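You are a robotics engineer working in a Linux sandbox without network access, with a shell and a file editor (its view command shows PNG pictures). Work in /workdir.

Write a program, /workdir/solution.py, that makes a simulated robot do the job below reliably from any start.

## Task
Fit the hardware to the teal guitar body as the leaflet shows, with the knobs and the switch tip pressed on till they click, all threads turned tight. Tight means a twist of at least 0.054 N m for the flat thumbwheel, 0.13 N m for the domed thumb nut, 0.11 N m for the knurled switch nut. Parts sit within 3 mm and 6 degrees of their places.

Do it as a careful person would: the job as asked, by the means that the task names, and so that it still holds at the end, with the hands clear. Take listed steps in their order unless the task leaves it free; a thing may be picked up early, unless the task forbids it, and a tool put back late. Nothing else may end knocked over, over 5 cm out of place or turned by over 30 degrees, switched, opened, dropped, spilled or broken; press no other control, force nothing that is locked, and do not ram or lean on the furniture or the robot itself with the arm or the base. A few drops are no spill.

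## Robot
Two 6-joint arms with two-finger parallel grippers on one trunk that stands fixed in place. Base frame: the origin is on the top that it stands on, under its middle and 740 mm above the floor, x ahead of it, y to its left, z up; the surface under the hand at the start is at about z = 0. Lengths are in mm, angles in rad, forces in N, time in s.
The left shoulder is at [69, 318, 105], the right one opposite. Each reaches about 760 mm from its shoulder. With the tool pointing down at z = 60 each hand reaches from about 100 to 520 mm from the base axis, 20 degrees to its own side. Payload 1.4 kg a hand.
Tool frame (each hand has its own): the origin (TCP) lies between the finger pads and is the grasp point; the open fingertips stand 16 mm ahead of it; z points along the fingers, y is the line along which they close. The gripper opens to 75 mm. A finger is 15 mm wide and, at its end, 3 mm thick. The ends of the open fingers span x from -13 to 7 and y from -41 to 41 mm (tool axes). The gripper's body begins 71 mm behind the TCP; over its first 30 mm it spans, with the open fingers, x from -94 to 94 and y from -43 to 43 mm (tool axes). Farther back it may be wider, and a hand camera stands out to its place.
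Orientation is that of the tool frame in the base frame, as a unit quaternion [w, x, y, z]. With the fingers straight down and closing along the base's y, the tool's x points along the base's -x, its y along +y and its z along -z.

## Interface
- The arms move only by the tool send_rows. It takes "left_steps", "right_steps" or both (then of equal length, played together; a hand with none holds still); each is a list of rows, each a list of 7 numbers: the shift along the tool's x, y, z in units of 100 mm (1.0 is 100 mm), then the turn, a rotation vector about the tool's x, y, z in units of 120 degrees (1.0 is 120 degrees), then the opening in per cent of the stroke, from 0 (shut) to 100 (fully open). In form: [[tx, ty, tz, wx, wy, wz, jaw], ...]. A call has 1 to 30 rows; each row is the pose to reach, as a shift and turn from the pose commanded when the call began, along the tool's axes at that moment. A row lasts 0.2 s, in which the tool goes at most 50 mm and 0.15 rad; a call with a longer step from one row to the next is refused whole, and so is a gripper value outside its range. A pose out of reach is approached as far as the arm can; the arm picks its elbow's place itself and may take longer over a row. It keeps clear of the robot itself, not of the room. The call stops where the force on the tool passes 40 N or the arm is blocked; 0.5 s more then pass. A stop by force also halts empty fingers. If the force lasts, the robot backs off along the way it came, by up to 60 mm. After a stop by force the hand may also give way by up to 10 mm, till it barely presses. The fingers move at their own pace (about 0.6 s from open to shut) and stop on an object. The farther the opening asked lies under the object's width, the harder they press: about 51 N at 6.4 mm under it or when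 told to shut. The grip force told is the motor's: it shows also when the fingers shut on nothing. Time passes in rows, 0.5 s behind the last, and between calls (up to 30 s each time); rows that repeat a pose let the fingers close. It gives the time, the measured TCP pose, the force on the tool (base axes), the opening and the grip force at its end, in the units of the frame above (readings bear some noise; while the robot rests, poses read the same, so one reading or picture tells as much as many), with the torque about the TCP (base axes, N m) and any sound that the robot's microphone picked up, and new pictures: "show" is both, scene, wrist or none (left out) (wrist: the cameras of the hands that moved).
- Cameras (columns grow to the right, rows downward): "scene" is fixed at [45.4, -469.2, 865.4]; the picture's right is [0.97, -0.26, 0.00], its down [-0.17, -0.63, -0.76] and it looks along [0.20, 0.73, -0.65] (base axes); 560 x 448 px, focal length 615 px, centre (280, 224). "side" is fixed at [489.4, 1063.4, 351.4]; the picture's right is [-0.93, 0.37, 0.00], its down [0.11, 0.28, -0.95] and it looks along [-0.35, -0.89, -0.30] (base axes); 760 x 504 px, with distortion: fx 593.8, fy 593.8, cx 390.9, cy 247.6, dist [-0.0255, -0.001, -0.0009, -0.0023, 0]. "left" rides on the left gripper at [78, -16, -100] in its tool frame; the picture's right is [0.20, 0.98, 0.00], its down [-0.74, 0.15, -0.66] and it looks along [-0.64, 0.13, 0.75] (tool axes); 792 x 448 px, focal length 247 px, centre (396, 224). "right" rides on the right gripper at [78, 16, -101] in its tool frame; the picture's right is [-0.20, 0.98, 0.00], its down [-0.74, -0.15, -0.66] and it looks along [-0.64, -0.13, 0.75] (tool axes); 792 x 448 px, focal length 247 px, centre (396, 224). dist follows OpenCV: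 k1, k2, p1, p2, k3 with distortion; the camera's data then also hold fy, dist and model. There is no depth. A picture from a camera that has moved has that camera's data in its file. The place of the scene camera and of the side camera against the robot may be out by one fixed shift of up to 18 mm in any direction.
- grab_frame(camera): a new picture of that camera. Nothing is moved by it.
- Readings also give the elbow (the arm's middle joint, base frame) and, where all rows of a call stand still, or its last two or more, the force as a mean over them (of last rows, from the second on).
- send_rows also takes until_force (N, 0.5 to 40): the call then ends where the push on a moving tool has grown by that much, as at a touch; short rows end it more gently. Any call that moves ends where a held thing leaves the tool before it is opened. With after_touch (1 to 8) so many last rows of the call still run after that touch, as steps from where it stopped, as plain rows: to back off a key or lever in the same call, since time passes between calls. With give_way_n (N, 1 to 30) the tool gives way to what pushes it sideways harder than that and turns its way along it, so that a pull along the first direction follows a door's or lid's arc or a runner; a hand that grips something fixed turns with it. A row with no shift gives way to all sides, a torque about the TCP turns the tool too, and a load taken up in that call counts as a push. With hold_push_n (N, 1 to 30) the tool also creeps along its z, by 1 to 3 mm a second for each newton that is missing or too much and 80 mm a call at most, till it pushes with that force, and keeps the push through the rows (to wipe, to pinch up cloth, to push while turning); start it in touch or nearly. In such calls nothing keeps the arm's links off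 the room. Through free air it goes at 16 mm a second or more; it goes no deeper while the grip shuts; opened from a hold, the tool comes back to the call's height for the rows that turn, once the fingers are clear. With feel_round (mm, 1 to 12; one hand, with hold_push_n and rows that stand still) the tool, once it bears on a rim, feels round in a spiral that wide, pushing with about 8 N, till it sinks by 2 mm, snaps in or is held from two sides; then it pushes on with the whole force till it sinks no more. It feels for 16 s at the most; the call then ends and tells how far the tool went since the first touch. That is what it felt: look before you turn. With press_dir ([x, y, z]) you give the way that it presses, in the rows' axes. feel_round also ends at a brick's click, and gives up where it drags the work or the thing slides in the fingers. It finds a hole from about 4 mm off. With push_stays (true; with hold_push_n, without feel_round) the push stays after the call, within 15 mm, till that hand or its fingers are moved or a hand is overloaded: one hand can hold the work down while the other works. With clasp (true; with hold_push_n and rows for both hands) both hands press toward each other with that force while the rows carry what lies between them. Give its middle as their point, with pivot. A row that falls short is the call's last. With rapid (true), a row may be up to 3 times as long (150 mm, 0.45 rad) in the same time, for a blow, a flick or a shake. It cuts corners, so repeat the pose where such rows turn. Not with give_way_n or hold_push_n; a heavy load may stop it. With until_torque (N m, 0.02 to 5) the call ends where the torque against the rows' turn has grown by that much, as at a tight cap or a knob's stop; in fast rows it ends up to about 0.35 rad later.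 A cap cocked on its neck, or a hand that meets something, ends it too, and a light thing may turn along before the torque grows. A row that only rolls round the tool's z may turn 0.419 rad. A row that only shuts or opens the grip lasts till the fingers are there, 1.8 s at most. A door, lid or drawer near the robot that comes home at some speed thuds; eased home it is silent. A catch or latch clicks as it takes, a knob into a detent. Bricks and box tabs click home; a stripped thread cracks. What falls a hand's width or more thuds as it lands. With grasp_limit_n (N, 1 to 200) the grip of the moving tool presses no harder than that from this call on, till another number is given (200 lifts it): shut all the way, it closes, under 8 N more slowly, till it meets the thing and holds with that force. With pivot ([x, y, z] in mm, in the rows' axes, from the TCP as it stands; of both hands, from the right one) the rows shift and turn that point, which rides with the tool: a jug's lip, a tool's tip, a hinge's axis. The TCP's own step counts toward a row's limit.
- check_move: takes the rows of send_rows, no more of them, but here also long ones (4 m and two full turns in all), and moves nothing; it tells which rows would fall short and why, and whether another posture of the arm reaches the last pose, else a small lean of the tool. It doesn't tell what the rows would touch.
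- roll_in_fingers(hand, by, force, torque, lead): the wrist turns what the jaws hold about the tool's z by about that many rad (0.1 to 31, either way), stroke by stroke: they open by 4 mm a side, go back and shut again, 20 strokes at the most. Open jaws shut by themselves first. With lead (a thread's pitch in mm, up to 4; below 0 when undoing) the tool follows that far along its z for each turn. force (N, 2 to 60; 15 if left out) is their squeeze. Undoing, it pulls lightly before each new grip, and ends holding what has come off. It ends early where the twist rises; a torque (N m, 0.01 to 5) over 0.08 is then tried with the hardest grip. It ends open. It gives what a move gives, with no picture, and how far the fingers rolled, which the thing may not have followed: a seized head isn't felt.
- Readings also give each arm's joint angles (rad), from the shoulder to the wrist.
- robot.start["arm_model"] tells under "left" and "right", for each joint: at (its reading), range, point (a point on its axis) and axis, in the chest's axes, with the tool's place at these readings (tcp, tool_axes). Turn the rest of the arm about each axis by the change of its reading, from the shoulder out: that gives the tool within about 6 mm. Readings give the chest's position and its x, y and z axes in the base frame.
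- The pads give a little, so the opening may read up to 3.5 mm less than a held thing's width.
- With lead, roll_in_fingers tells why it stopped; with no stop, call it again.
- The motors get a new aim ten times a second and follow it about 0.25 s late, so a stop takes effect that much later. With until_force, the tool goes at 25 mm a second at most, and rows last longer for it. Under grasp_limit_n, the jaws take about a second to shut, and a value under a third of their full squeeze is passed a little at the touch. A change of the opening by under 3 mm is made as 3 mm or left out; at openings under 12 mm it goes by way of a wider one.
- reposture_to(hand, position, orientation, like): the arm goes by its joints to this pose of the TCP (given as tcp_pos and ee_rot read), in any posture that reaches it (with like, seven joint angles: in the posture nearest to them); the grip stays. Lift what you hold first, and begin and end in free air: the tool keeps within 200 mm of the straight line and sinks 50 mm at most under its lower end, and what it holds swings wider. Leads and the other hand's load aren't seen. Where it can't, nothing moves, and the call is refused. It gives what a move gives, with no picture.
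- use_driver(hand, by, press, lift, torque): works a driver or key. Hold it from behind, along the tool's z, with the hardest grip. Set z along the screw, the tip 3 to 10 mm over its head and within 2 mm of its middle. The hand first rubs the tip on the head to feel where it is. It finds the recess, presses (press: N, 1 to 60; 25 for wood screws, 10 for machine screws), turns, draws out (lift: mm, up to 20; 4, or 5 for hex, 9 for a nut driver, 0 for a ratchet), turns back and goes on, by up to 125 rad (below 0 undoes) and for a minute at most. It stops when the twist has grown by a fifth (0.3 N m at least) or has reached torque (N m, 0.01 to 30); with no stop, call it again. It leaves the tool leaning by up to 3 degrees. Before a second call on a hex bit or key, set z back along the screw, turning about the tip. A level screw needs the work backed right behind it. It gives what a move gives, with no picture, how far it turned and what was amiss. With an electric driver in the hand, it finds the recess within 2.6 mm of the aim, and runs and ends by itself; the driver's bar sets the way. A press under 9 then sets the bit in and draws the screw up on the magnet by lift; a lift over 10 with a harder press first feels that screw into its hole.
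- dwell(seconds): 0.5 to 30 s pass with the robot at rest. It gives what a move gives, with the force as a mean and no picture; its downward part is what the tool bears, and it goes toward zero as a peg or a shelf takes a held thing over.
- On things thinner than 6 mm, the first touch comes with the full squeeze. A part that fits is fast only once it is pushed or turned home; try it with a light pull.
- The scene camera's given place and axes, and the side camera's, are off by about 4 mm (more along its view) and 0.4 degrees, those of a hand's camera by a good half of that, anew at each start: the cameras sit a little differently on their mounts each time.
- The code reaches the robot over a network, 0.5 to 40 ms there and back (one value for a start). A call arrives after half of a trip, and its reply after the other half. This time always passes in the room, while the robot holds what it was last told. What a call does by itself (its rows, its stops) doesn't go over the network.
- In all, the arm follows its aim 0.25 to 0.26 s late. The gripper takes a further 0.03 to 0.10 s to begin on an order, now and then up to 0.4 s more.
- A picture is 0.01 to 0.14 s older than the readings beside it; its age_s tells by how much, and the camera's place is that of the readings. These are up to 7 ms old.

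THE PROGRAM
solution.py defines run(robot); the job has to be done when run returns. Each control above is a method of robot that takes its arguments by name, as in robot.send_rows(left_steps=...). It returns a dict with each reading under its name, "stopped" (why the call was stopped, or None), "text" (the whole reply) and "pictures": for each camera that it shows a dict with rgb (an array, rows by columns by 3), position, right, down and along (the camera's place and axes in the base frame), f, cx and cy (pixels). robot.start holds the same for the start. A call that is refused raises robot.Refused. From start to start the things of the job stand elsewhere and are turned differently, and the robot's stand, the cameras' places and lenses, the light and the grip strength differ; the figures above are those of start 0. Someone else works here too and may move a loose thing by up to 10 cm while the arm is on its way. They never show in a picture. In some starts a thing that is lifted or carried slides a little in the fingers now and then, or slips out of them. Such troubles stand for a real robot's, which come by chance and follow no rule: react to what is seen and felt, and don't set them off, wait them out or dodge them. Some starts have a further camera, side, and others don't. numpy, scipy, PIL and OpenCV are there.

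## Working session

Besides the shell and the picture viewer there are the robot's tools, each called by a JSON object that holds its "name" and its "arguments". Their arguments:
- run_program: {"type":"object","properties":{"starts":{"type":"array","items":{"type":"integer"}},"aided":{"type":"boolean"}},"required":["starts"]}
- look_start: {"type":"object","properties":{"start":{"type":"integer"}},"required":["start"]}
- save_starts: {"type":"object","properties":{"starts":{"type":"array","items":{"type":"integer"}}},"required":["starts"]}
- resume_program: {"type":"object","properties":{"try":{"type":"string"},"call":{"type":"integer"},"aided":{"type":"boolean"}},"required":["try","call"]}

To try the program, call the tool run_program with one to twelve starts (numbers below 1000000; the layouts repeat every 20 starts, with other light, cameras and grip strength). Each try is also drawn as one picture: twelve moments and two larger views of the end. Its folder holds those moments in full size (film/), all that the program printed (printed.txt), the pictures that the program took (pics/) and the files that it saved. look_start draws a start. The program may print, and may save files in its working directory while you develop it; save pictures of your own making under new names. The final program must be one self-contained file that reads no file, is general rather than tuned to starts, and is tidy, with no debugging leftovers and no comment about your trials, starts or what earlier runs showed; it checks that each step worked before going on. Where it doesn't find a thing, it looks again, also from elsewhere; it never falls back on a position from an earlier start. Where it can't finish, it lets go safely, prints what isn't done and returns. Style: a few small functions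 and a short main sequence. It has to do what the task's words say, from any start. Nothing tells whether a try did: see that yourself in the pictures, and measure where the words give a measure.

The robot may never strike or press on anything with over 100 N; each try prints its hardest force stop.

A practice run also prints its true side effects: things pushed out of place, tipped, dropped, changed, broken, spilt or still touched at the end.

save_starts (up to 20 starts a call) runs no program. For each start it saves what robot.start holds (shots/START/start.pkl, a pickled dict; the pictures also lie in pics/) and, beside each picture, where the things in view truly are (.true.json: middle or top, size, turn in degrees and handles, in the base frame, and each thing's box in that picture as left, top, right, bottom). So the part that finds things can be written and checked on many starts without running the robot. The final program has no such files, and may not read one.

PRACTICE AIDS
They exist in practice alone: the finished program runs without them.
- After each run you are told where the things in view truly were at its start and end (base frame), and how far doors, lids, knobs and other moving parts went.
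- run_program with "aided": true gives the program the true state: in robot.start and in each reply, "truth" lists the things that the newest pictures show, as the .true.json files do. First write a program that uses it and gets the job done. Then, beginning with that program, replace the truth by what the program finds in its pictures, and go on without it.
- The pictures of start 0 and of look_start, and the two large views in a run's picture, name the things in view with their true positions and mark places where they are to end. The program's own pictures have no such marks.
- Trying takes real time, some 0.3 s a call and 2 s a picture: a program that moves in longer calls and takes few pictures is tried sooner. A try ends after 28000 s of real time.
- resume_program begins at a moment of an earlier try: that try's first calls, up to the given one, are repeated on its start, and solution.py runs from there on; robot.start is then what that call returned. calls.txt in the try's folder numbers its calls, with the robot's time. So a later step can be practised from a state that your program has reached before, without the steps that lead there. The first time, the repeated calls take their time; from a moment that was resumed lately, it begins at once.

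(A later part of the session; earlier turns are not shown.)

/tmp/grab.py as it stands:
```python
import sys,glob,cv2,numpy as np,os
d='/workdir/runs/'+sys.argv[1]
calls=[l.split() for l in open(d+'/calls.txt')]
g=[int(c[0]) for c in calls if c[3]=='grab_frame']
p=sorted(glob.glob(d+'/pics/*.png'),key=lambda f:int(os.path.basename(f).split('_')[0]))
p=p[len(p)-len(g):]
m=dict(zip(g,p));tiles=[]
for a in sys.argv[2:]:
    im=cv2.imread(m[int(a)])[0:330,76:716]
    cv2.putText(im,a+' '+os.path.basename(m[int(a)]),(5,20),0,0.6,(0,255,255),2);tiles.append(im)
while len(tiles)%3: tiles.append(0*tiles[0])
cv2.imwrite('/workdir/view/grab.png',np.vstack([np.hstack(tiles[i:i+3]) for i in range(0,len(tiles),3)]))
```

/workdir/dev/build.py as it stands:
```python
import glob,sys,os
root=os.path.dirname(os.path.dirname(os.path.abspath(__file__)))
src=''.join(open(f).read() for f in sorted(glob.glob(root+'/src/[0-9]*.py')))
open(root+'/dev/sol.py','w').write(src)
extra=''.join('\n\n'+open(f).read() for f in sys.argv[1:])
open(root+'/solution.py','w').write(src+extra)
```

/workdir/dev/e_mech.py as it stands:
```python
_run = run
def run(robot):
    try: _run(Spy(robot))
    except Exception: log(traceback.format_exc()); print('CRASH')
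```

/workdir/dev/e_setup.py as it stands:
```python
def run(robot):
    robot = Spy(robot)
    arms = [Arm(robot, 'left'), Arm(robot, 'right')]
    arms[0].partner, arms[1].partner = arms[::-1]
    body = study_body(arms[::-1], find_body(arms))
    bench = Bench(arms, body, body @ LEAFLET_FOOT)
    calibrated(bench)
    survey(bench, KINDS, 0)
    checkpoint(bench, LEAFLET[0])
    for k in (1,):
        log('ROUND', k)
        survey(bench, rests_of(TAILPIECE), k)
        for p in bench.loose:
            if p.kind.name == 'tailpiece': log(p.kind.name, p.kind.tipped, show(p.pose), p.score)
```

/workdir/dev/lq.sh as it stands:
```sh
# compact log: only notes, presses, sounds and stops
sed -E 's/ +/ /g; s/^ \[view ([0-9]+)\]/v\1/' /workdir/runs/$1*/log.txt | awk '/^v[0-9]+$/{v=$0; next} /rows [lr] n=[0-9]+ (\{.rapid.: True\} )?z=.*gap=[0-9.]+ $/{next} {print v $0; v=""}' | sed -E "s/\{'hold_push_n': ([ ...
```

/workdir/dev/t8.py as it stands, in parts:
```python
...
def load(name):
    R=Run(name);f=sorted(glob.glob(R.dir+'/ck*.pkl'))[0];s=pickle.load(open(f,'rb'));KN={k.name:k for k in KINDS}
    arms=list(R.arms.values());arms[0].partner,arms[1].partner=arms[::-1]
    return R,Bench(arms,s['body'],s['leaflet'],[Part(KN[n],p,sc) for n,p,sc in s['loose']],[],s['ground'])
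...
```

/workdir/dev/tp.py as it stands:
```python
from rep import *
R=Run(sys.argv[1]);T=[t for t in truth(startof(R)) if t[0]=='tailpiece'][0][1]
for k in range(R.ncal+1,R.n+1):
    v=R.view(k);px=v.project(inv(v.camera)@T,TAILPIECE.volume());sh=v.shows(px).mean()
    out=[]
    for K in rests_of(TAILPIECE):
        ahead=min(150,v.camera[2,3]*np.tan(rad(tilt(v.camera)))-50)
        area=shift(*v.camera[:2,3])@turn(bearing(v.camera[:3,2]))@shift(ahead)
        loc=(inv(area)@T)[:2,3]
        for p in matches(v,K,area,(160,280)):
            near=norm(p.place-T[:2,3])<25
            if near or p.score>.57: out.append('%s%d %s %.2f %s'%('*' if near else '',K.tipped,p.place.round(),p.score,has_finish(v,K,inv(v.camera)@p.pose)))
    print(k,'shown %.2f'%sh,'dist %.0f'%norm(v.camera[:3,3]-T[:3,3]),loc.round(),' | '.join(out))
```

```bash
cd /workdir/runs; python3 - <<'E'
import itertools,glob,os,json,numpy as np
for d in ('062_start493','061_start473'):
    calls=[l.split() for l in open(d+'/calls.txt')]
    g=[int(c[0]) for c in calls if c[3]=='grab_frame']
    p=sorted(glob.glob(d+'/pics/*.png'),key=lambda f:int(os.path.basename(f).split('_')[0]));p=p[len(p)-len(g):];m=dict(zip(g,p))
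    s=''
    for k,grp in itertools.groupby([c for c in calls if 850<float(c[1])<1420],key=lambda c:c[3]):
        grp=list(grp)
        if k=='check_move': s+=f' [C{len(grp)}@{grp[0][0]} t={grp[0][1]}]'+('\n' if len(grp)>20 else '')
        elif k=='grab_frame':
            j=json.load(open(m[int(grp[0][0])][:-3]+'json'));pos=j.get('position') or j.get('pos')
            s+=' g' if pos[2]>200 else ' %s:%s(%d,%d,%d)'%(grp[0][0],m[int(grp[0][0])].split('_')[-1][0],*pos)
    print(d,s[:3000],'\n')
E
cd ../dev; bash sm.sh 058_start453 | sed -n 9,13p; awk '/CHECKPOINT.* 9 tailpiece/,/CHECKPOINT.* 10 bridge/' ../runs/058_start453/log.txt | cut -c1-170 | head -50
```

```text
062_start493  701:l(274,140,189) [C1@704 t=855.0] 707:l(469,348,161) 712:l(471,343,122) 715:l(473,343,146) g g 725:l(252,97,193) 728:l(251,98,183) 732:l(249,98,196) [C1@736 t=887.5] [C1109@739 t=897.7]
 g g g g g g g g g g g g g g g g g g g [C2@1889 t=1040.4] [C978@1893 t=1052.2]
 2873:l(65,164,178) 2879:l(63,176,157) 2886:l(63,178,157) g g g g g [C2@2906 t=1174.7] [C1073@2910 t=1182.6]
 3985:l(69,163,178) 3991:l(63,179,157) 3998:l(62,176,157) g g g g g [C2@4018 t=1298.9] [C1072@4022 t=1310.3]
 5096:l(45,150,169) 5101:l(44,163,143) [C4@5104 t=1402.7] 

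061_start473  669:r(491,-91,148) 675:r(491,-87,152) 681:r(483,-104,176) [C1@687 t=872.8] 691:l(523,580,136) 696:l(531,573,100) [C2@699 t=887.3] [C1@713 t=906.7] 716:l(121,108,165) 721:l(120,109,128) 724:l(120,109,157) g 731:l(273,135,197) 733:l(276,137,193) 736:l(275,138,179) 740:l(272,139,191) [C1@743 t=932.2] 746:l(472,345,161) 751:l(470,342,121) 754:l(471,342,147) g 761:l(247,95,199) 763:l(251,96,196) 766:l(251,97,183) 770:l(250,98,199) [C1@774 t=964.3] [C1081@777 t=973.0]
 1860:l(29,142,158) 1865:l(31,156,131) [C2@1868 t=1099.5] [C1@1881 t=1119.6] 1884:r(104,-66,155) 1889:r(103,-73,116) 1892:r(102,-73,145) g g g 1904:r(406,56,189) g [C1@1915 t=1157.0] 1918:l(244,433,166) 1923:l(246,430,128) 1926:l(245,431,156) g 1933:l(232,137,197) 1935:l(235,138,193) 1938:l(237,139,187) 1940:l(336,239,179) 1942:l(337,239,180) 1945:l(318,59,163) 1951:l(319,59,153) 1956:l(320,59,155) 1962:l(319,59,152) 1967:l(319,60,156) 1973:l(321,61,154) 1978:l(321,59,151) 1983:l(320,61,156) 1989:l(319,58,154) 1994:l(319,59,155) 1999:l(320,61,154) 2004:l(292,54,184) [C1@2007 t=1287.0] 2010:l(255,323,165) 2015:l(253,320,126) 2018:l(253,319,155) g g 2027:l(315,138,193) 2030:l(314,137,186) 2032:l(418,241,176) 2034:l(419,241,177) 2037:l(411,60,157) 2043:l(412,60,153) 2048:l(412,61,154) 2053:l(414,61,152) 2061:l(412,61,158) 2067:l(411,58,156) 2073:l(411,59,154) 2078:l(412,59,155) 2084:l(413,60,155) 2089:l(413,61,154) 2095:l(411,60,155) 2100:l(402,53,184) [C1@2103 t=1419.0] 

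366:522 7 ring r0 . . AT(0.2 1.2 4.1) sits 0.97@0.6 
397:581 8 switch nut r12.0 . . AT(-0.1 1.1 10.0) pull(9.61>9.62) tight@2056 sits 0.89@5.0 
485:708 9 tailpiece l0 . . AT(-0.8 0.7 12.7) sits 0.83@1.2 
519:767 10 bridge l0 . [529 the left hand stopped in row 3 (left hand): the held thing l] v184 dropped [(0, 503.0, 418.0, 2.0, 0.96), (0, 501.0, 419.0, 2.0, 0.96), (0, 502.0, 418.0, 2.0, 0.9 l0 . AT(0.1 1.1 13.6) sits 0.83@7.4 
555:824 11 switch tip r0 . . AT(0.1 0.1 24.4) snap sits 0.68@16.1 
CHECKPOINT 708 9 tailpiece 
    arm left 0
  #709 t=851.5 rows l n=1  z=128.8 Fz=-0.1 gap=31.8 
  #710 t=852.2 rows l n=1  z=128.8 Fz=0.8 gap=31.8 
  cpu 0.8
  #711 t=853.8 rows r n=1  z=129.1 Fz=-2.8 gap=28.1 
  #712 t=854.5 rows r n=1  z=129.0 Fz=0.3 gap=32.2 
  #713 t=859.7 rows r n=20  z=123.7 Fz=0.7 gap=32.2 
  #715 t=864.1 rows l n=18  z=111.2 Fz=1.0 gap=31.8 
  #716 t=865.5 rows l n=4  z=108.1 Fz=-1.1 gap=31.8 
  #717 t=867.5 rows l n=6  z=48.8 Fz=1.5 gap=31.8 
  [view 167]
    spot [628.2  444.88   2.1   -0.1    0.08  96.69] score 0.96 moved [ 9.61 -2.56] 1.1855010187634605
  #719 t=868.5 rows l n=2  z=26.4 Fz=0.3 gap=31.8 
  #720 t=869.5 rows l n=2  z=33.5 Fz=-0.3 gap=31.8 
  #721 t=870.6 rows l n=3  z=21.4 Fz=-0.9 gap=31.8 
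  #722 t=872.2 rows l n=5 {'hold_push_n': 3} z=15.5 Fz=2.4 gap=31.8 
  [view 168]
    part [625.31 446.57   5.21   0.     0.    96.39] like 0.85
    landed True [ 0.99 -0.18]
  #724 t=873.2 rows l n=1  z=19.0 Fz=3.1 gap=17.0 
  #725 t=874.2 rows l n=2  z=28.8 Fz=-1.3 gap=17.0 
  #728 t=875.5 rows l n=1  z=41.5 Fz=-0.6 gap=17.0 
  #729 t=876.7 rows l n=3  z=110.9 Fz=-3.3 gap=17.0 
  #730 t=878.7 rows l n=7  z=103.4 Fz=-0.9 gap=17.0 
  #731 t=883.7 rows l n=22  z=120.6 Fz=0.3 gap=17.0 
  #732 t=885.1 rows l n=4  z=33.7 Fz=-0.1 gap=17.0 
  #733 t=886.8 rows l n=6 {'hold_push_n': 5} z=27.3 Fz=4.2 gap=17.0 
  #734 t=888.6 rows l n=6 {'hold_push_n': 8} z=26.5 Fz=10.1 gap=17.0 
    set down [169.35  40.82   5.5   -0.05  -0.42  89.84]
  #735 t=889.5 rows l n=1  z=23.0 Fz=2.1 gap=27.4 
  #736 t=890.3 rows l n=1  z=46.2 Fz=-0.8 gap=27.4 
  #737 t=891.3 rows l n=2  z=125.5 Fz=-1.1 gap=27.4 
  #738 t=892.2 rows l n=1  z=126.8 Fz=-0.6 gap=32.2 
  #740 t=893.1 rows l n=1  z=125.2 Fz=-1.7 gap=32.2 
  #741 t=894.9 rows l n=6  z=57.1 Fz=0.0 gap=32.2 
  [view 169]
    spot [173.04  40.89   2.74  -0.01   0.04  89.78] score 0.88 moved [3.69 0.07] -0.06840255194839528
  #743 t=896.0 rows l n=2  z=45.3 Fz=0.4 gap=32.2 
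  #744 t=897.0 rows l n=2  z=37.3 Fz=1.3 gap=32.2 
  #745 t=897.9 rows l n=2  z=26.5 Fz=1.2 gap=32.2 
  #746 t=899.5 rows l n=5 {'hold_push_n': 3} z=20.4 Fz=3.0 gap=32.2 
  [view 170]
    part [173.05  39.63   3.25  -0.     0.    89.55] like 0.87
    landed True [-1.56 -0.  ]
  #748 t=900.6 rows l n=1  z=20.5 Fz=2.1 gap=17.0 
  #749 t=901.6 rows l n=2  z=48.3 Fz=-0.9 gap=17.0 
  [view 171]
    held [ 1.56  0.   -0.09] [   1.84   -0.02   -0.1    -0.68    0.   -179.75] like 0.92 sup 0.82
CHECKPOINT 750 9 tailpiece held
```

```bash
cd /workdir/runs; python3 /tmp/grab.py 062_start493 2873 2879 2886 3985 3991 3998 5096 5101; sed -n 2868,2892p 062_start493/calls.txt | tr '\n' ';'; cd ../dev;  awk '/CHECKPOINT.* 11 switch tip/,/CHECKPOINT.* 12 domed/' ../runs/058_start453/log.txt | cut -c1-200 | head -40; grep "switch tip \[" ../runs/058_start453/log.txt ../runs/063_start493/log.txt;  grep "^body" ../runs/058_start453/log.txt ../runs/063_start493/log.txt
```

```text
2868 1131.1 s check_move;2869 1131.2 s check_move;2870 1131.2 s check_move;2871 1134.6 s send_rows;2872 1136.5 s send_rows;2873 1136.5 s grab_frame;2874 1137.4 s send_rows;2875 1138.3 s send_rows;2876 1139.2 s send_rows;2877 1140.8 s send_rows;2878 1142.3 s send_rows;2879 1142.3 s grab_frame;2880 1143.1 s send_rows;2881 1143.8 s send_rows;2882 1144.8 s send_rows;2883 1145.9 s send_rows;2884 1147.4 s send_rows;2885 1149.0 s send_rows;2886 1149.0 s grab_frame;2887 1149.8 s send_rows;2888 1150.5 s send_rows;2889 1151.5 s send_rows;2890 1152.2 s send_rows;2891 1152.9 s send_rows;2892 1154.1 s send_rows;CHECKPOINT 824 11 switch tip 
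    arm right 0
  cpu 0.7
  #825 t=980.7 rows r n=1  z=123.7 Fz=-1.2 gap=24.4 
  #826 t=981.9 rows l n=1  z=126.8 Fz=1.5 gap=22.9 
  #827 t=984.2 rows l n=9  z=126.4 Fz=-1.5 gap=22.9 
  #829 t=985.1 rows l n=1  z=126.2 Fz=-1.0 gap=22.9 
  cpu 3.7
  #830 t=989.5 rows r n=1  z=123.7 Fz=-0.1 gap=24.4 
  cpu 3.1
  #1827 t=1078.4 rows l n=11  z=131.9 Fz=0.0 gap=22.9 
  #1828 t=1080.3 rows l n=7  z=63.7 Fz=-0.2 gap=22.9 
  [view 193]
    spot [108.28 192.5    2.29   0.01  -0.01 -35.41] score 0.95 moved [ 0.49 -1.93] 0
  #1830 t=1081.2 rows l n=1  z=55.4 Fz=1.7 gap=22.9 
  #1831 t=1082.1 rows l n=2  z=46.2 Fz=0.0 gap=22.9 
  #1832 t=1083.1 rows l n=2  z=35.4 Fz=-0.4 gap=22.9 
  #1833 t=1084.6 rows l n=5 {'hold_push_n': 3} z=34.5 Fz=3.3 gap=22.9 
  [view 194]
    part [107.33 191.74   4.24   0.    -0.   -35.41] like 0.84
    landed True [-0.99  0.58]
  #1835 t=1085.7 rows l n=1  z=34.1 Fz=2.0 gap=8.9 
  #1836 t=1086.7 rows l n=2  z=59.9 Fz=-1.5 gap=8.9 
  #1841 t=1089.3 rows l n=4  z=128.6 Fz=-1.5 gap=8.9 
  #1842 t=1092.0 rows l n=11  z=128.9 Fz=0.4 gap=8.9 
  #1843 t=1093.4 rows l n=4  z=40.3 Fz=0.7 gap=8.9 
  #1844 t=1095.1 rows l n=6 {'hold_push_n': 5} z=31.5 Fz=3.4 gap=8.9 
    set down [ 169.59   19.31    5.31    0.01   -0.56 -120.2 ]
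  #1845 t=1096.1 rows l n=1  z=29.7 Fz=3.2 gap=20.0 
  #1846 t=1096.9 rows l n=1  z=54.3 Fz=-0.8 gap=20.0 
  #1847 t=1097.6 rows r n=1  z=123.8 Fz=0.2 gap=24.4 
  #1848 t=1098.6 rows l n=2  z=122.2 Fz=-0.6 gap=20.0 
  #1849 t=1104.0 rows l n=24  z=129.1 Fz=-1.0 gap=20.0 
  #1851 t=1106.7 rows r n=10  z=126.4 Fz=-2.3 gap=24.4 
  #1852 t=1108.4 rows r n=6  z=57.0 Fz=-0.4 gap=24.4 
  [view 195]
    spot [170.58  21.47   2.35   0.01  -0.01  -0.06] score 0.96 moved [1.   2.16] 0
  #1854 t=1109.5 rows r n=2  z=45.6 Fz=-0.2 gap=24.4 
  #1855 t=1110.4 rows r n=2  z=36.1 Fz=0.5 gap=24.4 
  #1856 t=1111.3 rows r n=2  z=22.7 Fz=1.7 gap=24.4 
../runs/058_start453/log.txt:switch tip [107.79 194.44  -0.06   0.     0.   -35.41] 0.9009996503231927
../runs/063_start493/log.txt:switch tip [107.15 193.64  -0.06   0.     0.   -36.36] 0.8469128695952379
../runs/058_start453/log.txt:body [354.77  51.5   44.2    0.     0.    -2.74]
../runs/063_start493/log.txt:body [353.88  51.71  44.13   0.     0.    -2.49]
```

View /workdir/view/grab.png

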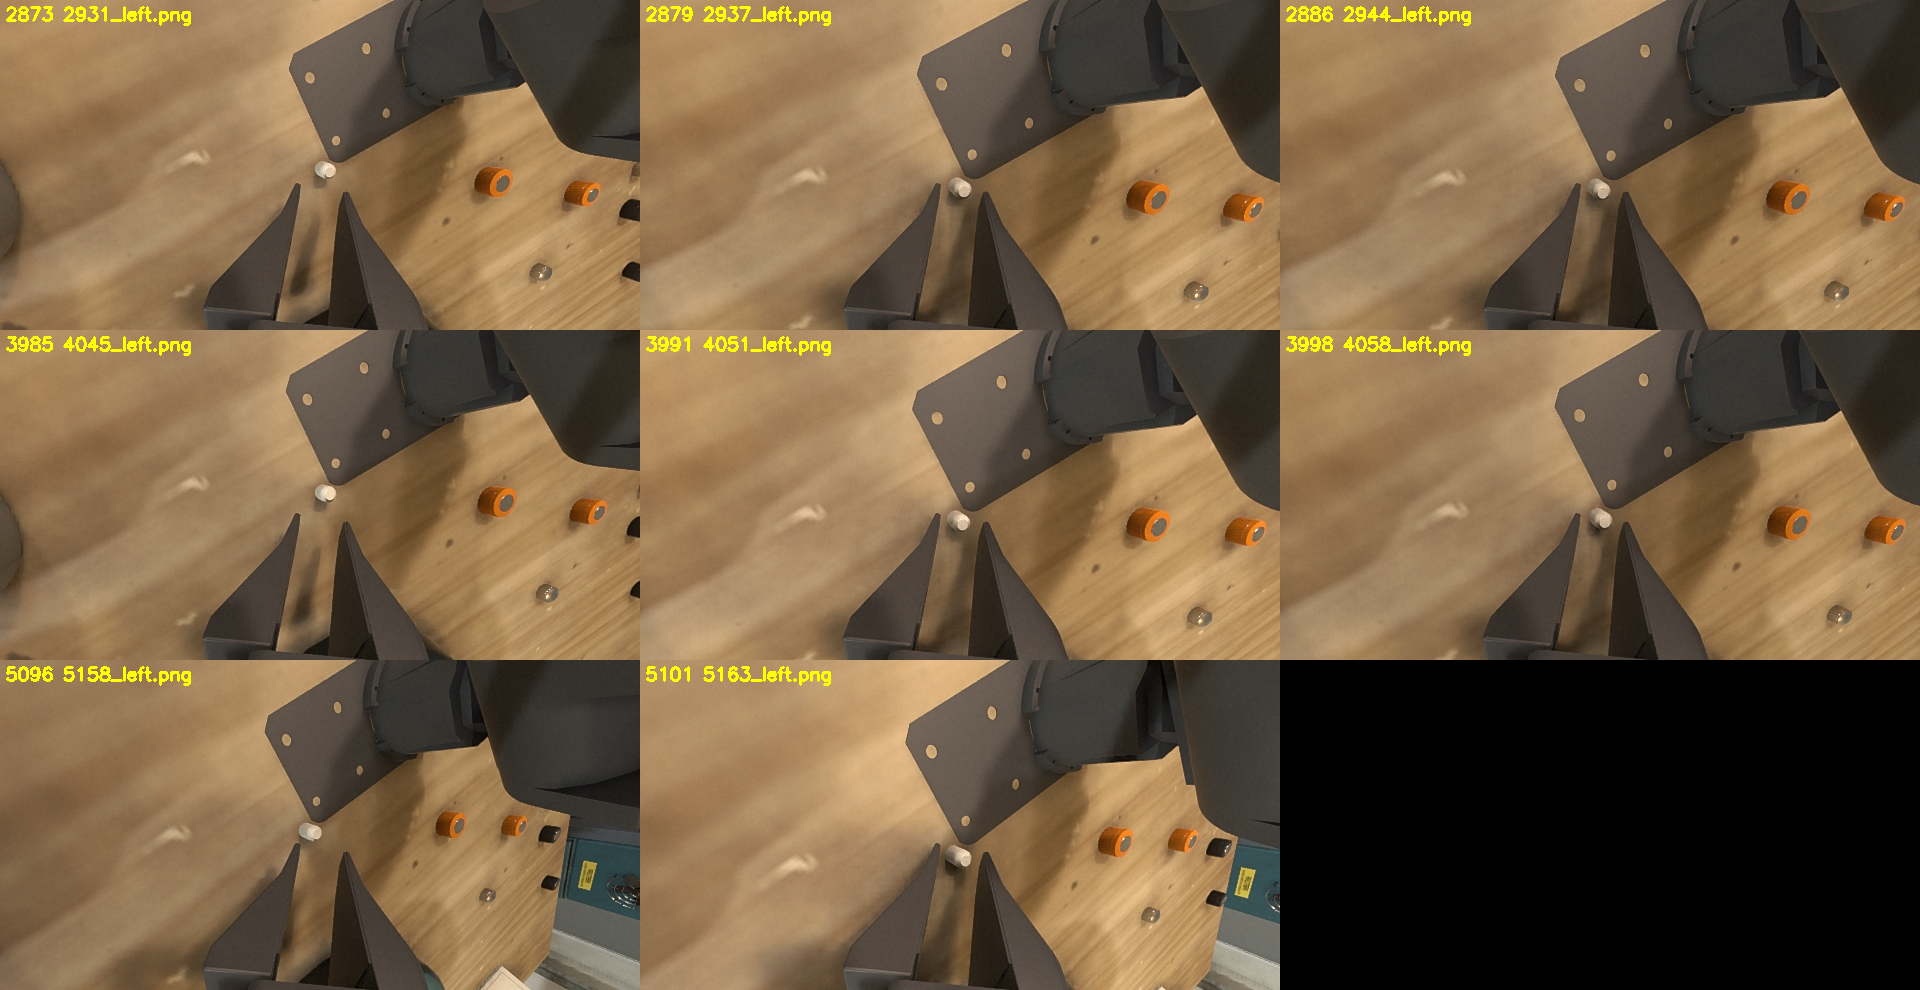

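```bash
cd /workdir/dev; python3 build.py dbg.py e_setup.py
```

```text
(no output)
```

{"name": "run_program", "arguments": {"starts": [480,475], "aided": true}}

```text
start 480: the program ran to its end; ended at 194 s after 118 calls; force stops 0; side effects: none; picture: runs/064_start480/film.png
truly, at the start (base frame, mm): open black pickup middle [230.0, 325.0, 13.0], turned -34.0 degrees; cream pickup ring middle [375.0, 330.0, 4.0], turned 0.0 degrees; covered gold pickup middle [306.0, 317.0, 13.0], turned -7.0 degrees; cream pickup ring middle [455.0, 327.0, 4.0], turned 12.0 degrees; saddle bridge middle [495.0, 496.0, 7.0], turned -2.0 degrees; tailpiece middle [549.0, 496.0, 7.0], turned 5.0 degrees; jack plate middle [441.0, 422.0, 9.0], turned -64.0 degrees; cream switch washer middle [271.0, 415.0, 2.0], turned -67.0 degrees; flat thumbwheel middle [151.0, 505.0, 3.0], turned -61.0 degrees; domed thumb nut middle [251.0, 536.0, 7.0], turned -86.0 degrees; flat thumbwheel middle [210.0, 513.0, 3.0], turned -62.0 degrees; domed thumb nut middle [176.0, 430.0, 7.0], turned -87.0 degrees; black knob middle [294.0, 551.0, 8.0], turned -86.0 degrees; black knob middle [359.0, 473.0, 8.0], turned -71.0 degrees; orange knob middle [288.0, 484.0, 8.0], turned -87.0 degrees; orange knob middle [140.0, 306.0, 8.0], turned -126.0 degrees
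truly, at the end (base frame, mm): open black pickup middle [230.0, 325.0, 13.0], turned -34.0 degrees; cream pickup ring middle [375.0, 330.0, 4.0], turned 0.0 degrees; covered gold pickup middle [306.0, 317.0, 13.0], turned -7.0 degrees; cream pickup ring middle [455.0, 327.0, 4.0], turned 12.0 degrees; saddle bridge middle [495.0, 496.0, 7.0], turned -2.0 degrees; tailpiece middle [549.0, 496.0, 7.0], turned 5.0 degrees; jack plate middle [441.0, 422.0, 9.0], turned -64.0 degrees; cream switch washer middle [271.0, 415.0, 2.0], turned -67.0 degrees; flat thumbwheel middle [151.0, 505.0, 3.0], turned -61.0 degrees; domed thumb nut middle [251.0, 536.0, 7.0], turned -86.0 degrees; flat thumbwheel middle [210.0, 513.0, 3.0], turned -62.0 degrees; domed thumb nut middle [176.0, 430.0, 7.0], turned -87.0 degrees; black knob middle [294.0, 551.0, 8.0], turned -86.0 degrees; black knob middle [359.0, 473.0, 8.0], turned -71.0 degrees; orange knob middle [288.0, 484.0, 8.0], turned -87.0 degrees; orange knob middle [140.0, 306.0, 8.0], turned -126.0 degrees

start 475: the program ran to its end; ended at 193 s after 119 calls; force stops 0; side effects: none; picture: runs/064_start475/film.png
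truly, at the start (base frame, mm): open black pickup middle [216.0, 445.0, 13.0], turned -5.0 degrees; cream pickup ring middle [380.0, 416.0, 4.0], turned -1.0 degrees; covered gold pickup middle [311.0, 434.0, 13.0], turned 8.0 degrees; cream pickup ring middle [459.0, 418.0, 4.0], turned -17.0 degrees; saddle bridge middle [422.0, 577.0, 7.0], turned 8.0 degrees; tailpiece middle [483.0, 598.0, 7.0], turned 28.0 degrees; jack plate middle [377.0, 621.0, 9.0], turned -90.0 degrees; cream switch washer middle [290.0, 536.0, 2.0], turned -86.0 degrees; flat thumbwheel middle [150.0, 646.0, 3.0], turned -87.0 degrees; domed thumb nut middle [274.0, 629.0, 7.0], turned -90.0 degrees; flat thumbwheel middle [272.0, 586.0, 3.0], turned -79.0 degrees; domed thumb nut middle [160.0, 566.0, 7.0], turned -104.0 degrees; black knob middle [376.0, 558.0, 8.0], turned -112.0 degrees; black knob middle [321.0, 591.0, 8.0], turned -115.0 degrees; orange knob middle [114.0, 424.0, 8.0], turned -118.0 degrees; orange knob middle [242.0, 527.0, 8.0], turned -108.0 degrees
truly, at the end (base frame, mm): open black pickup middle [216.0, 445.0, 13.0], turned -5.0 degrees; cream pickup ring middle [380.0, 416.0, 4.0], turned -1.0 degrees; covered gold pickup middle [311.0, 434.0, 13.0], turned 8.0 degrees; cream pickup ring middle [459.0, 418.0, 4.0], turned -17.0 degrees; saddle bridge middle [422.0, 577.0, 7.0], turned 8.0 degrees; tailpiece middle [483.0, 598.0, 7.0], turned 28.0 degrees; jack plate middle [377.0, 621.0, 9.0], turned -90.0 degrees; cream switch washer middle [290.0, 536.0, 2.0], turned -86.0 degrees; flat thumbwheel middle [150.0, 646.0, 3.0], turned -87.0 degrees; domed thumb nut middle [274.0, 629.0, 7.0], turned -90.0 degrees; flat thumbwheel middle [272.0, 586.0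, 3.0], turned -79.0 degrees; domed thumb nut middle [160.0, 566.0, 7.0], turned -104.0 degrees; black knob middle [376.0, 558.0, 8.0], turned -112.0 degrees; black knob middle [321.0, 591.0, 8.0], turned -115.0 degrees; orange knob middle [114.0, 424.0, 8.0], turned -118.0 degrees; orange knob middle [242.0, 527.0, 8.0], turned -108.0 degrees
```

```bash
cd /workdir/dev; cp ../solution_clean_v13.py ../solution.py; for s in 480 475; do grep -v "^  " ../runs/064_start$s/log.txt | cut -c1-90; grep -c "leant\|would meet\|stopped" ../runs/064_start$s/log.txt; PYTHONPATH=.:$PYTHONPATH python3 tp.py 064_start$s | grep -o "^[0-9]* shown\|\*0 [^|]*" | tr '\n' ' ' | sed 's/[0-9]* shown \([0-9]* shown \)*/\n&/g' | sed 's/.* \([0-9]* shown \*\)/\1/'; done; PYTHONPATH=.:$PYTHONPATH python3 tp2.py 064_start480 31 32 52 53
```

```text
body [342.51  63.77  44.02   0.     0.    -0.79]
washer [269.91 415.7   -0.11   0.     0.    86.04] 0.9739586212378197
orange knob [138.05 310.1   -0.58   0.     0.   -78.33] 0.9726493049176252
gold pickup [309.02 318.34   0.45   0.     0.    82.24] 0.9485730214102999
switch nut [382.19 421.32  -0.03   0.     0.    67.2 ] 0.977557228530443
ring [374.95 331.04  -0.39   0.     0.    89.1 ] 0.9685349580766038
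orange knob [290.31 488.65  -0.17   0.     0.    17.75] 0.9577969828693662
ring [455.86 326.27  -1.39   0.     0.   -79.13] 0.9518021124515704
thumbwheel [151.22 514.38   0.1    0.     0.    17.67] 0.9456104941169248
bridge [494.73 491.24  -0.62   0.     0.    85.86] 0.9620210790084355
thumbwheel [211.68 520.44  -0.03   0.     0.    17.71] 0.9613900325117961
black knob [357.73 473.5   -0.14   0.     0.    11.8 ] 0.9448157559906021
tailpiece [553.73 492.71   0.39   0.     0.    92.73] 0.9468510682665765
black knob [294.32 552.64  -0.27   0.     0.   151.49] 0.9372246665946287
jack plate [439.86 418.66  -1.49   0.     0.   113.92] 0.9113237747362714
black pickup [227.06 327.63  -0.63   0.     0.    55.59] 0.8854724719356195
domed nut [252.26 540.5    0.11   0.     0.    11.75] 0.8871632990926905
switch tip [158.11 202.19  -0.06   0.     0.   -93.42] 0.9501936657811666
domed nut [173.82 432.06   0.04   0.     0.    67.29] 0.873893542477822
switch nut [266.92 357.95  -0.34   0.     0.   -32.84] 0.6981356756901655
domed nut [247.74 367.5   -0.1    0.     0.   -32.96] 0.5458254838256775
switch nut [515.97 623.54   0.44   0.     0.    25.7 ] 0.5234849881623892
domed nut [ 39.07 211.93   0.     0.     0.   -93.49] 0.5252546297351751
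switch nut [518.42 666.21   0.4    0.     0.     7.31] 0.5162816130556647
domed nut [ 83.94 393.32  -0.07   0.     0.    67.2 ] 0.474446272914979
tailpiece [165.51 610.01   0.3    0.     0.   178.31] 0.4602041203034922
switch nut [341.12 679.12   0.26   0.     0.    11.79] 0.45196711602585926
jack plate [-29.65   7.92  -0.19   0.     0.    -0.65] 0.4357371062122299
switch nut [ 85.08 215.61  -0.09   0.     0.   -93.01] 0.43317523329836555
tailpiece [385.1  606.82   0.04   0.     0.   -91.68] 0.4139125588147937
domed nut [ 32.48 394.58   0.02   0.     0.    67.25] 0.3960783703570787
domed nut [477.97 691.44  -0.16   0.     0.   117.03] 0.38984533774250746
tailpiece [247.73 304.48  -0.06   0.     0.    53.15] 0.38340364648350334
orange knob [287.44 466.94  -0.22   0.     0.    41.61] 0.371163061362074
domed nut [  80.58 -204.92   -0.07    0.      0.    -38.74] 0.3441675115130128
jack plate [ 14.79 -30.22   0.25   0.     0.    88.62] 0.14952467742040915
CHECKPOINT 74 0 jack plate 
ROUND 1
0

29 shown *0 [548. 490.] 0.94 True  
30 shown *0 [552. 491.] 0.95 True  
31 shown *0 [554. 493.] 0.95 True  *0 [553. 505.] 0.49 True  
32 shown *0 [550. 494.] 0.94 True  
50 shown *0 [547. 490.] 0.95 True  *0 [544. 507.] 0.38 True  
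51 shown *0 [550. 491.] 0.94 True  
52 shown *0 [551. 491.] 0.94 True  
53 shown *0 [549. 492.] 0.94 True  *0 [536. 488.] 0.48 False  
54 shown 55 shown body [333.32 165.07  43.78   0.     0.     0.4 ]
orange knob [227.49 531.18  -0.09   0.     0.    20.31] 0.9679542730379993
ring [ 447.24  420.48   -0.03    0.      0.   -107.03] 0.9642995086835491
switch nut [372.19 504.43  -0.08   0.     0.    86.11] 0.9815213948101474
washer [273.89 537.88   0.01   0.     0.   117.49] 0.9707471821911154
black knob [364.83 561.83  -0.01   0.     0.    25.76] 0.9616906688439212
orange knob [ 98.31 425.29   0.11   0.     0.    20.36] 0.9697932678093028
thumbwheel [256.32 591.36  -0.04   0.     0.    86.12] 0.947502108349756
bridge [407.62 580.21  -0.08   0.     0.   -81.86] 0.9626613945541127
tailpiece [467.95 601.35   0.64   0.     0.   117.99] 0.9429185823247647
black knob [307.94 596.12   0.23   0.     0.    25.79] 0.9624551926066621
ring [368.44 416.44   1.62   0.     0.    89.43] 0.9744066885747253
gold pickup [298.22 436.51  -0.2    0.     0.    98.41] 0.9256361966361834
thumbwheel [134.81 652.95   0.36   0.     0.    11.62] 0.9624555784990597
black pickup [201.09 446.83   0.99   0.     0.    84.71] 0.888553170711997
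jack plate [363.12 625.09   0.67   0.     0.   -91.5 ] 0.8942370976012433
switch tip [ 98.82 239.69  -0.09   0.     0.   -29.09] 0.9264930711814434
domed nut [262.79 635.81   0.12   0.     0.    11.6 ] 0.8667631625096582
domed nut [143.61 571.11   0.14   0.     0.    61.64] 0.8389785479055504
switch nut [209.76 493.93  -0.41   0.     0.    61.62] 0.5957779101885555
domed nut [189.58 491.62  -0.15   0.     0.    61.7 ] 0.4873289734961552
domed nut [ 27.55 205.83  -0.     0.     0.   -93.75] 0.49343241080833916
orange knob [229.6  511.49  -0.22   0.     0.    61.66] 0.4656058629997615
switch nut [  73.74 -219.56    0.35    0.      0.    -38.79] 0.4591453665371199
domed nut [ 23.26 389.4    0.03   0.     0.    70.17] 0.4514298295846751
orange knob [119.31 421.39   0.02   0.     0.    86.14] 0.42174453291876207
domed nut [ 73.83 389.32  -0.08   0.     0.    70.15] 0.39903276102857743
black knob [ 421.78 -144.17   -0.32    0.      0.    -14.49] 0.39942825326748455
jack plate [-26.52  -0.13  -0.06   0.     0.    -8.99] 0.378403844143103
jack plate [ 293.72 -171.99   -0.05    0.      0.     89.42] 0.3659054173652999
domed nut [256.21 511.98   0.07   0.     0.    70.13] 0.35272343140328316
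domed nut [ 82.41 211.75  -0.25   0.     0.   -93.73] 0.33873512239801423
black knob [303.21 575.13   0.21   0.     0.    42.36] 0.2746031851483741
black knob [151.47 271.78  -0.01   0.     0.   -93.79] 0.23655166674480407
domed nut [  25.08 -211.3    -0.08    0.      0.    -38.8 ] 0.19774791661628352
jack plate [358.53 362.2    0.03   0.     0.    -0.02] 0.14937532015246913
jack plate [  4.85 -35.46   0.59   0.     0.    92.23] 0.10351274928896159
CHECKPOINT 74 0 jack plate 
ROUND 1
0

28 shown *0 [468. 601.] 0.94 True  
30 shown *0 [474. 602.] 0.91 True  
31 shown *0 [474. 602.] 0.92 True  
32 shown *0 [472. 602.] 0.94 True  *0 [477. 594.] 0.46 True  
52 shown *0 [472. 601.] 0.94 True  
53 shown *0 [471. 603.] 0.90 True  
54 shown 55 shown 31 0.947349140187706 (np.float64(0.6875), np.float64(1.0), np.float64(1.0), array([-0.04, -0.34, -0.04], dtype=float32)) [4.87 0.59 0.05]
32 0.9419998119594776 (np.float64(1.0), np.float64(1.0), np.float64(1.0), array([-0.02, -0.28, -0.04], dtype=float32)) [4.82 0.6  0.05]
52 0.9413686879805597 (np.float64(1.0), np.float64(1.0), np.float64(1.0), array([-0.02, -0.27, -0.04], dtype=float32)) [4.85 0.61 0.05]
53 0.9410421174359102 (np.float64(0.7708333333333334), np.float64(0.75), np.float64(1.0), array([-0.1 , -0.15, -0.03], dtype=float32)) [4.81 0.63 0.05]
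```

View /workdir/view/a.png

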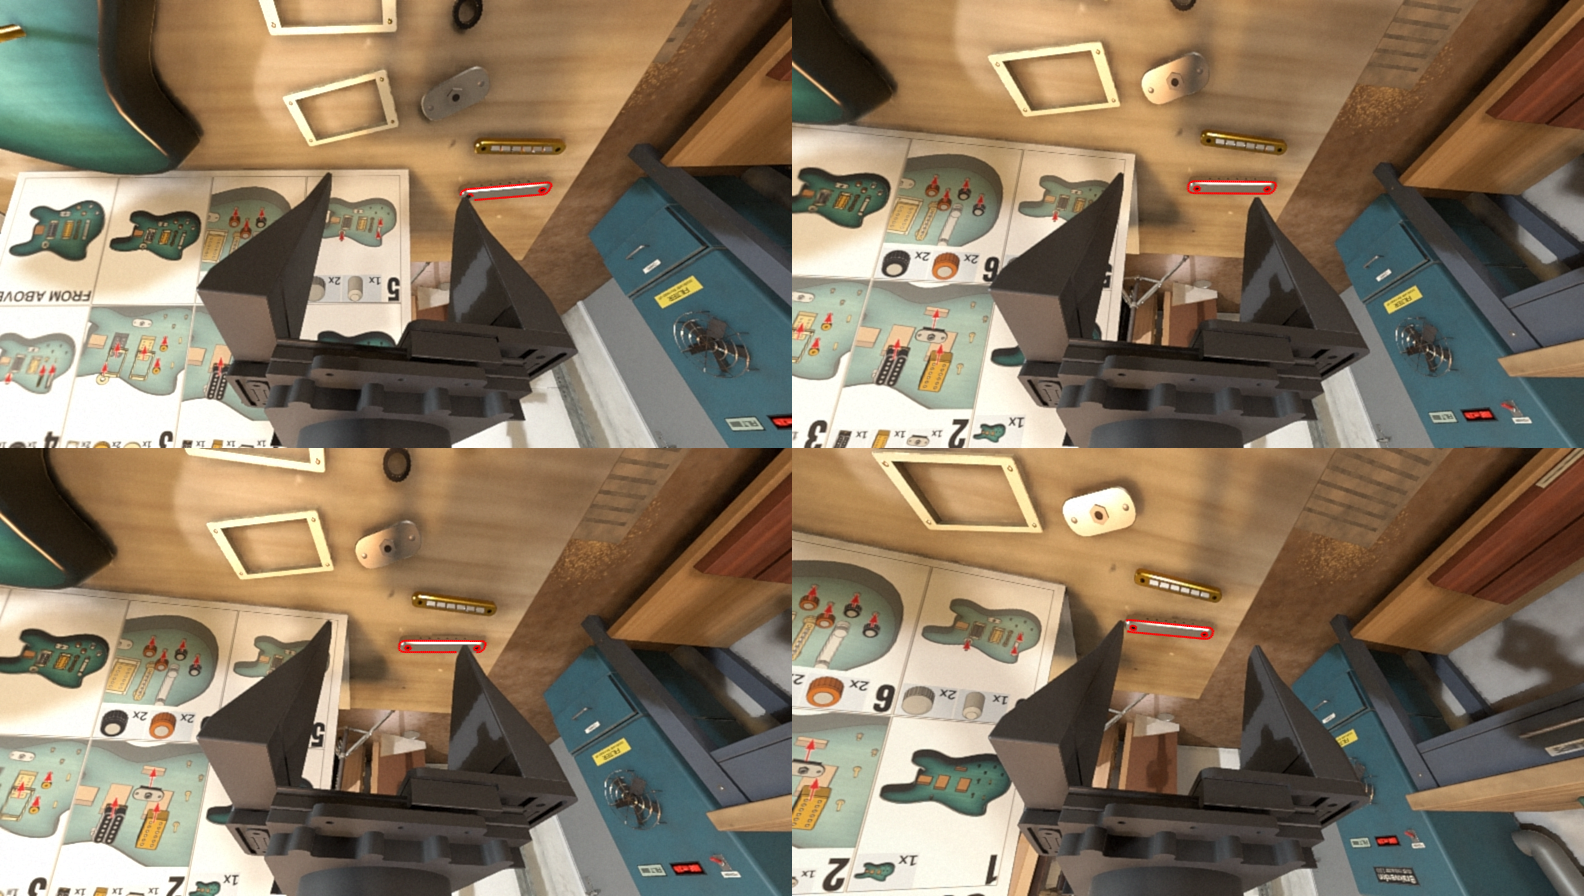

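```bash
cd /workdir; cp -r src src_v14; cd dev; python3 build.py dbg.py e_mech.py
```

```text
(no output)
```

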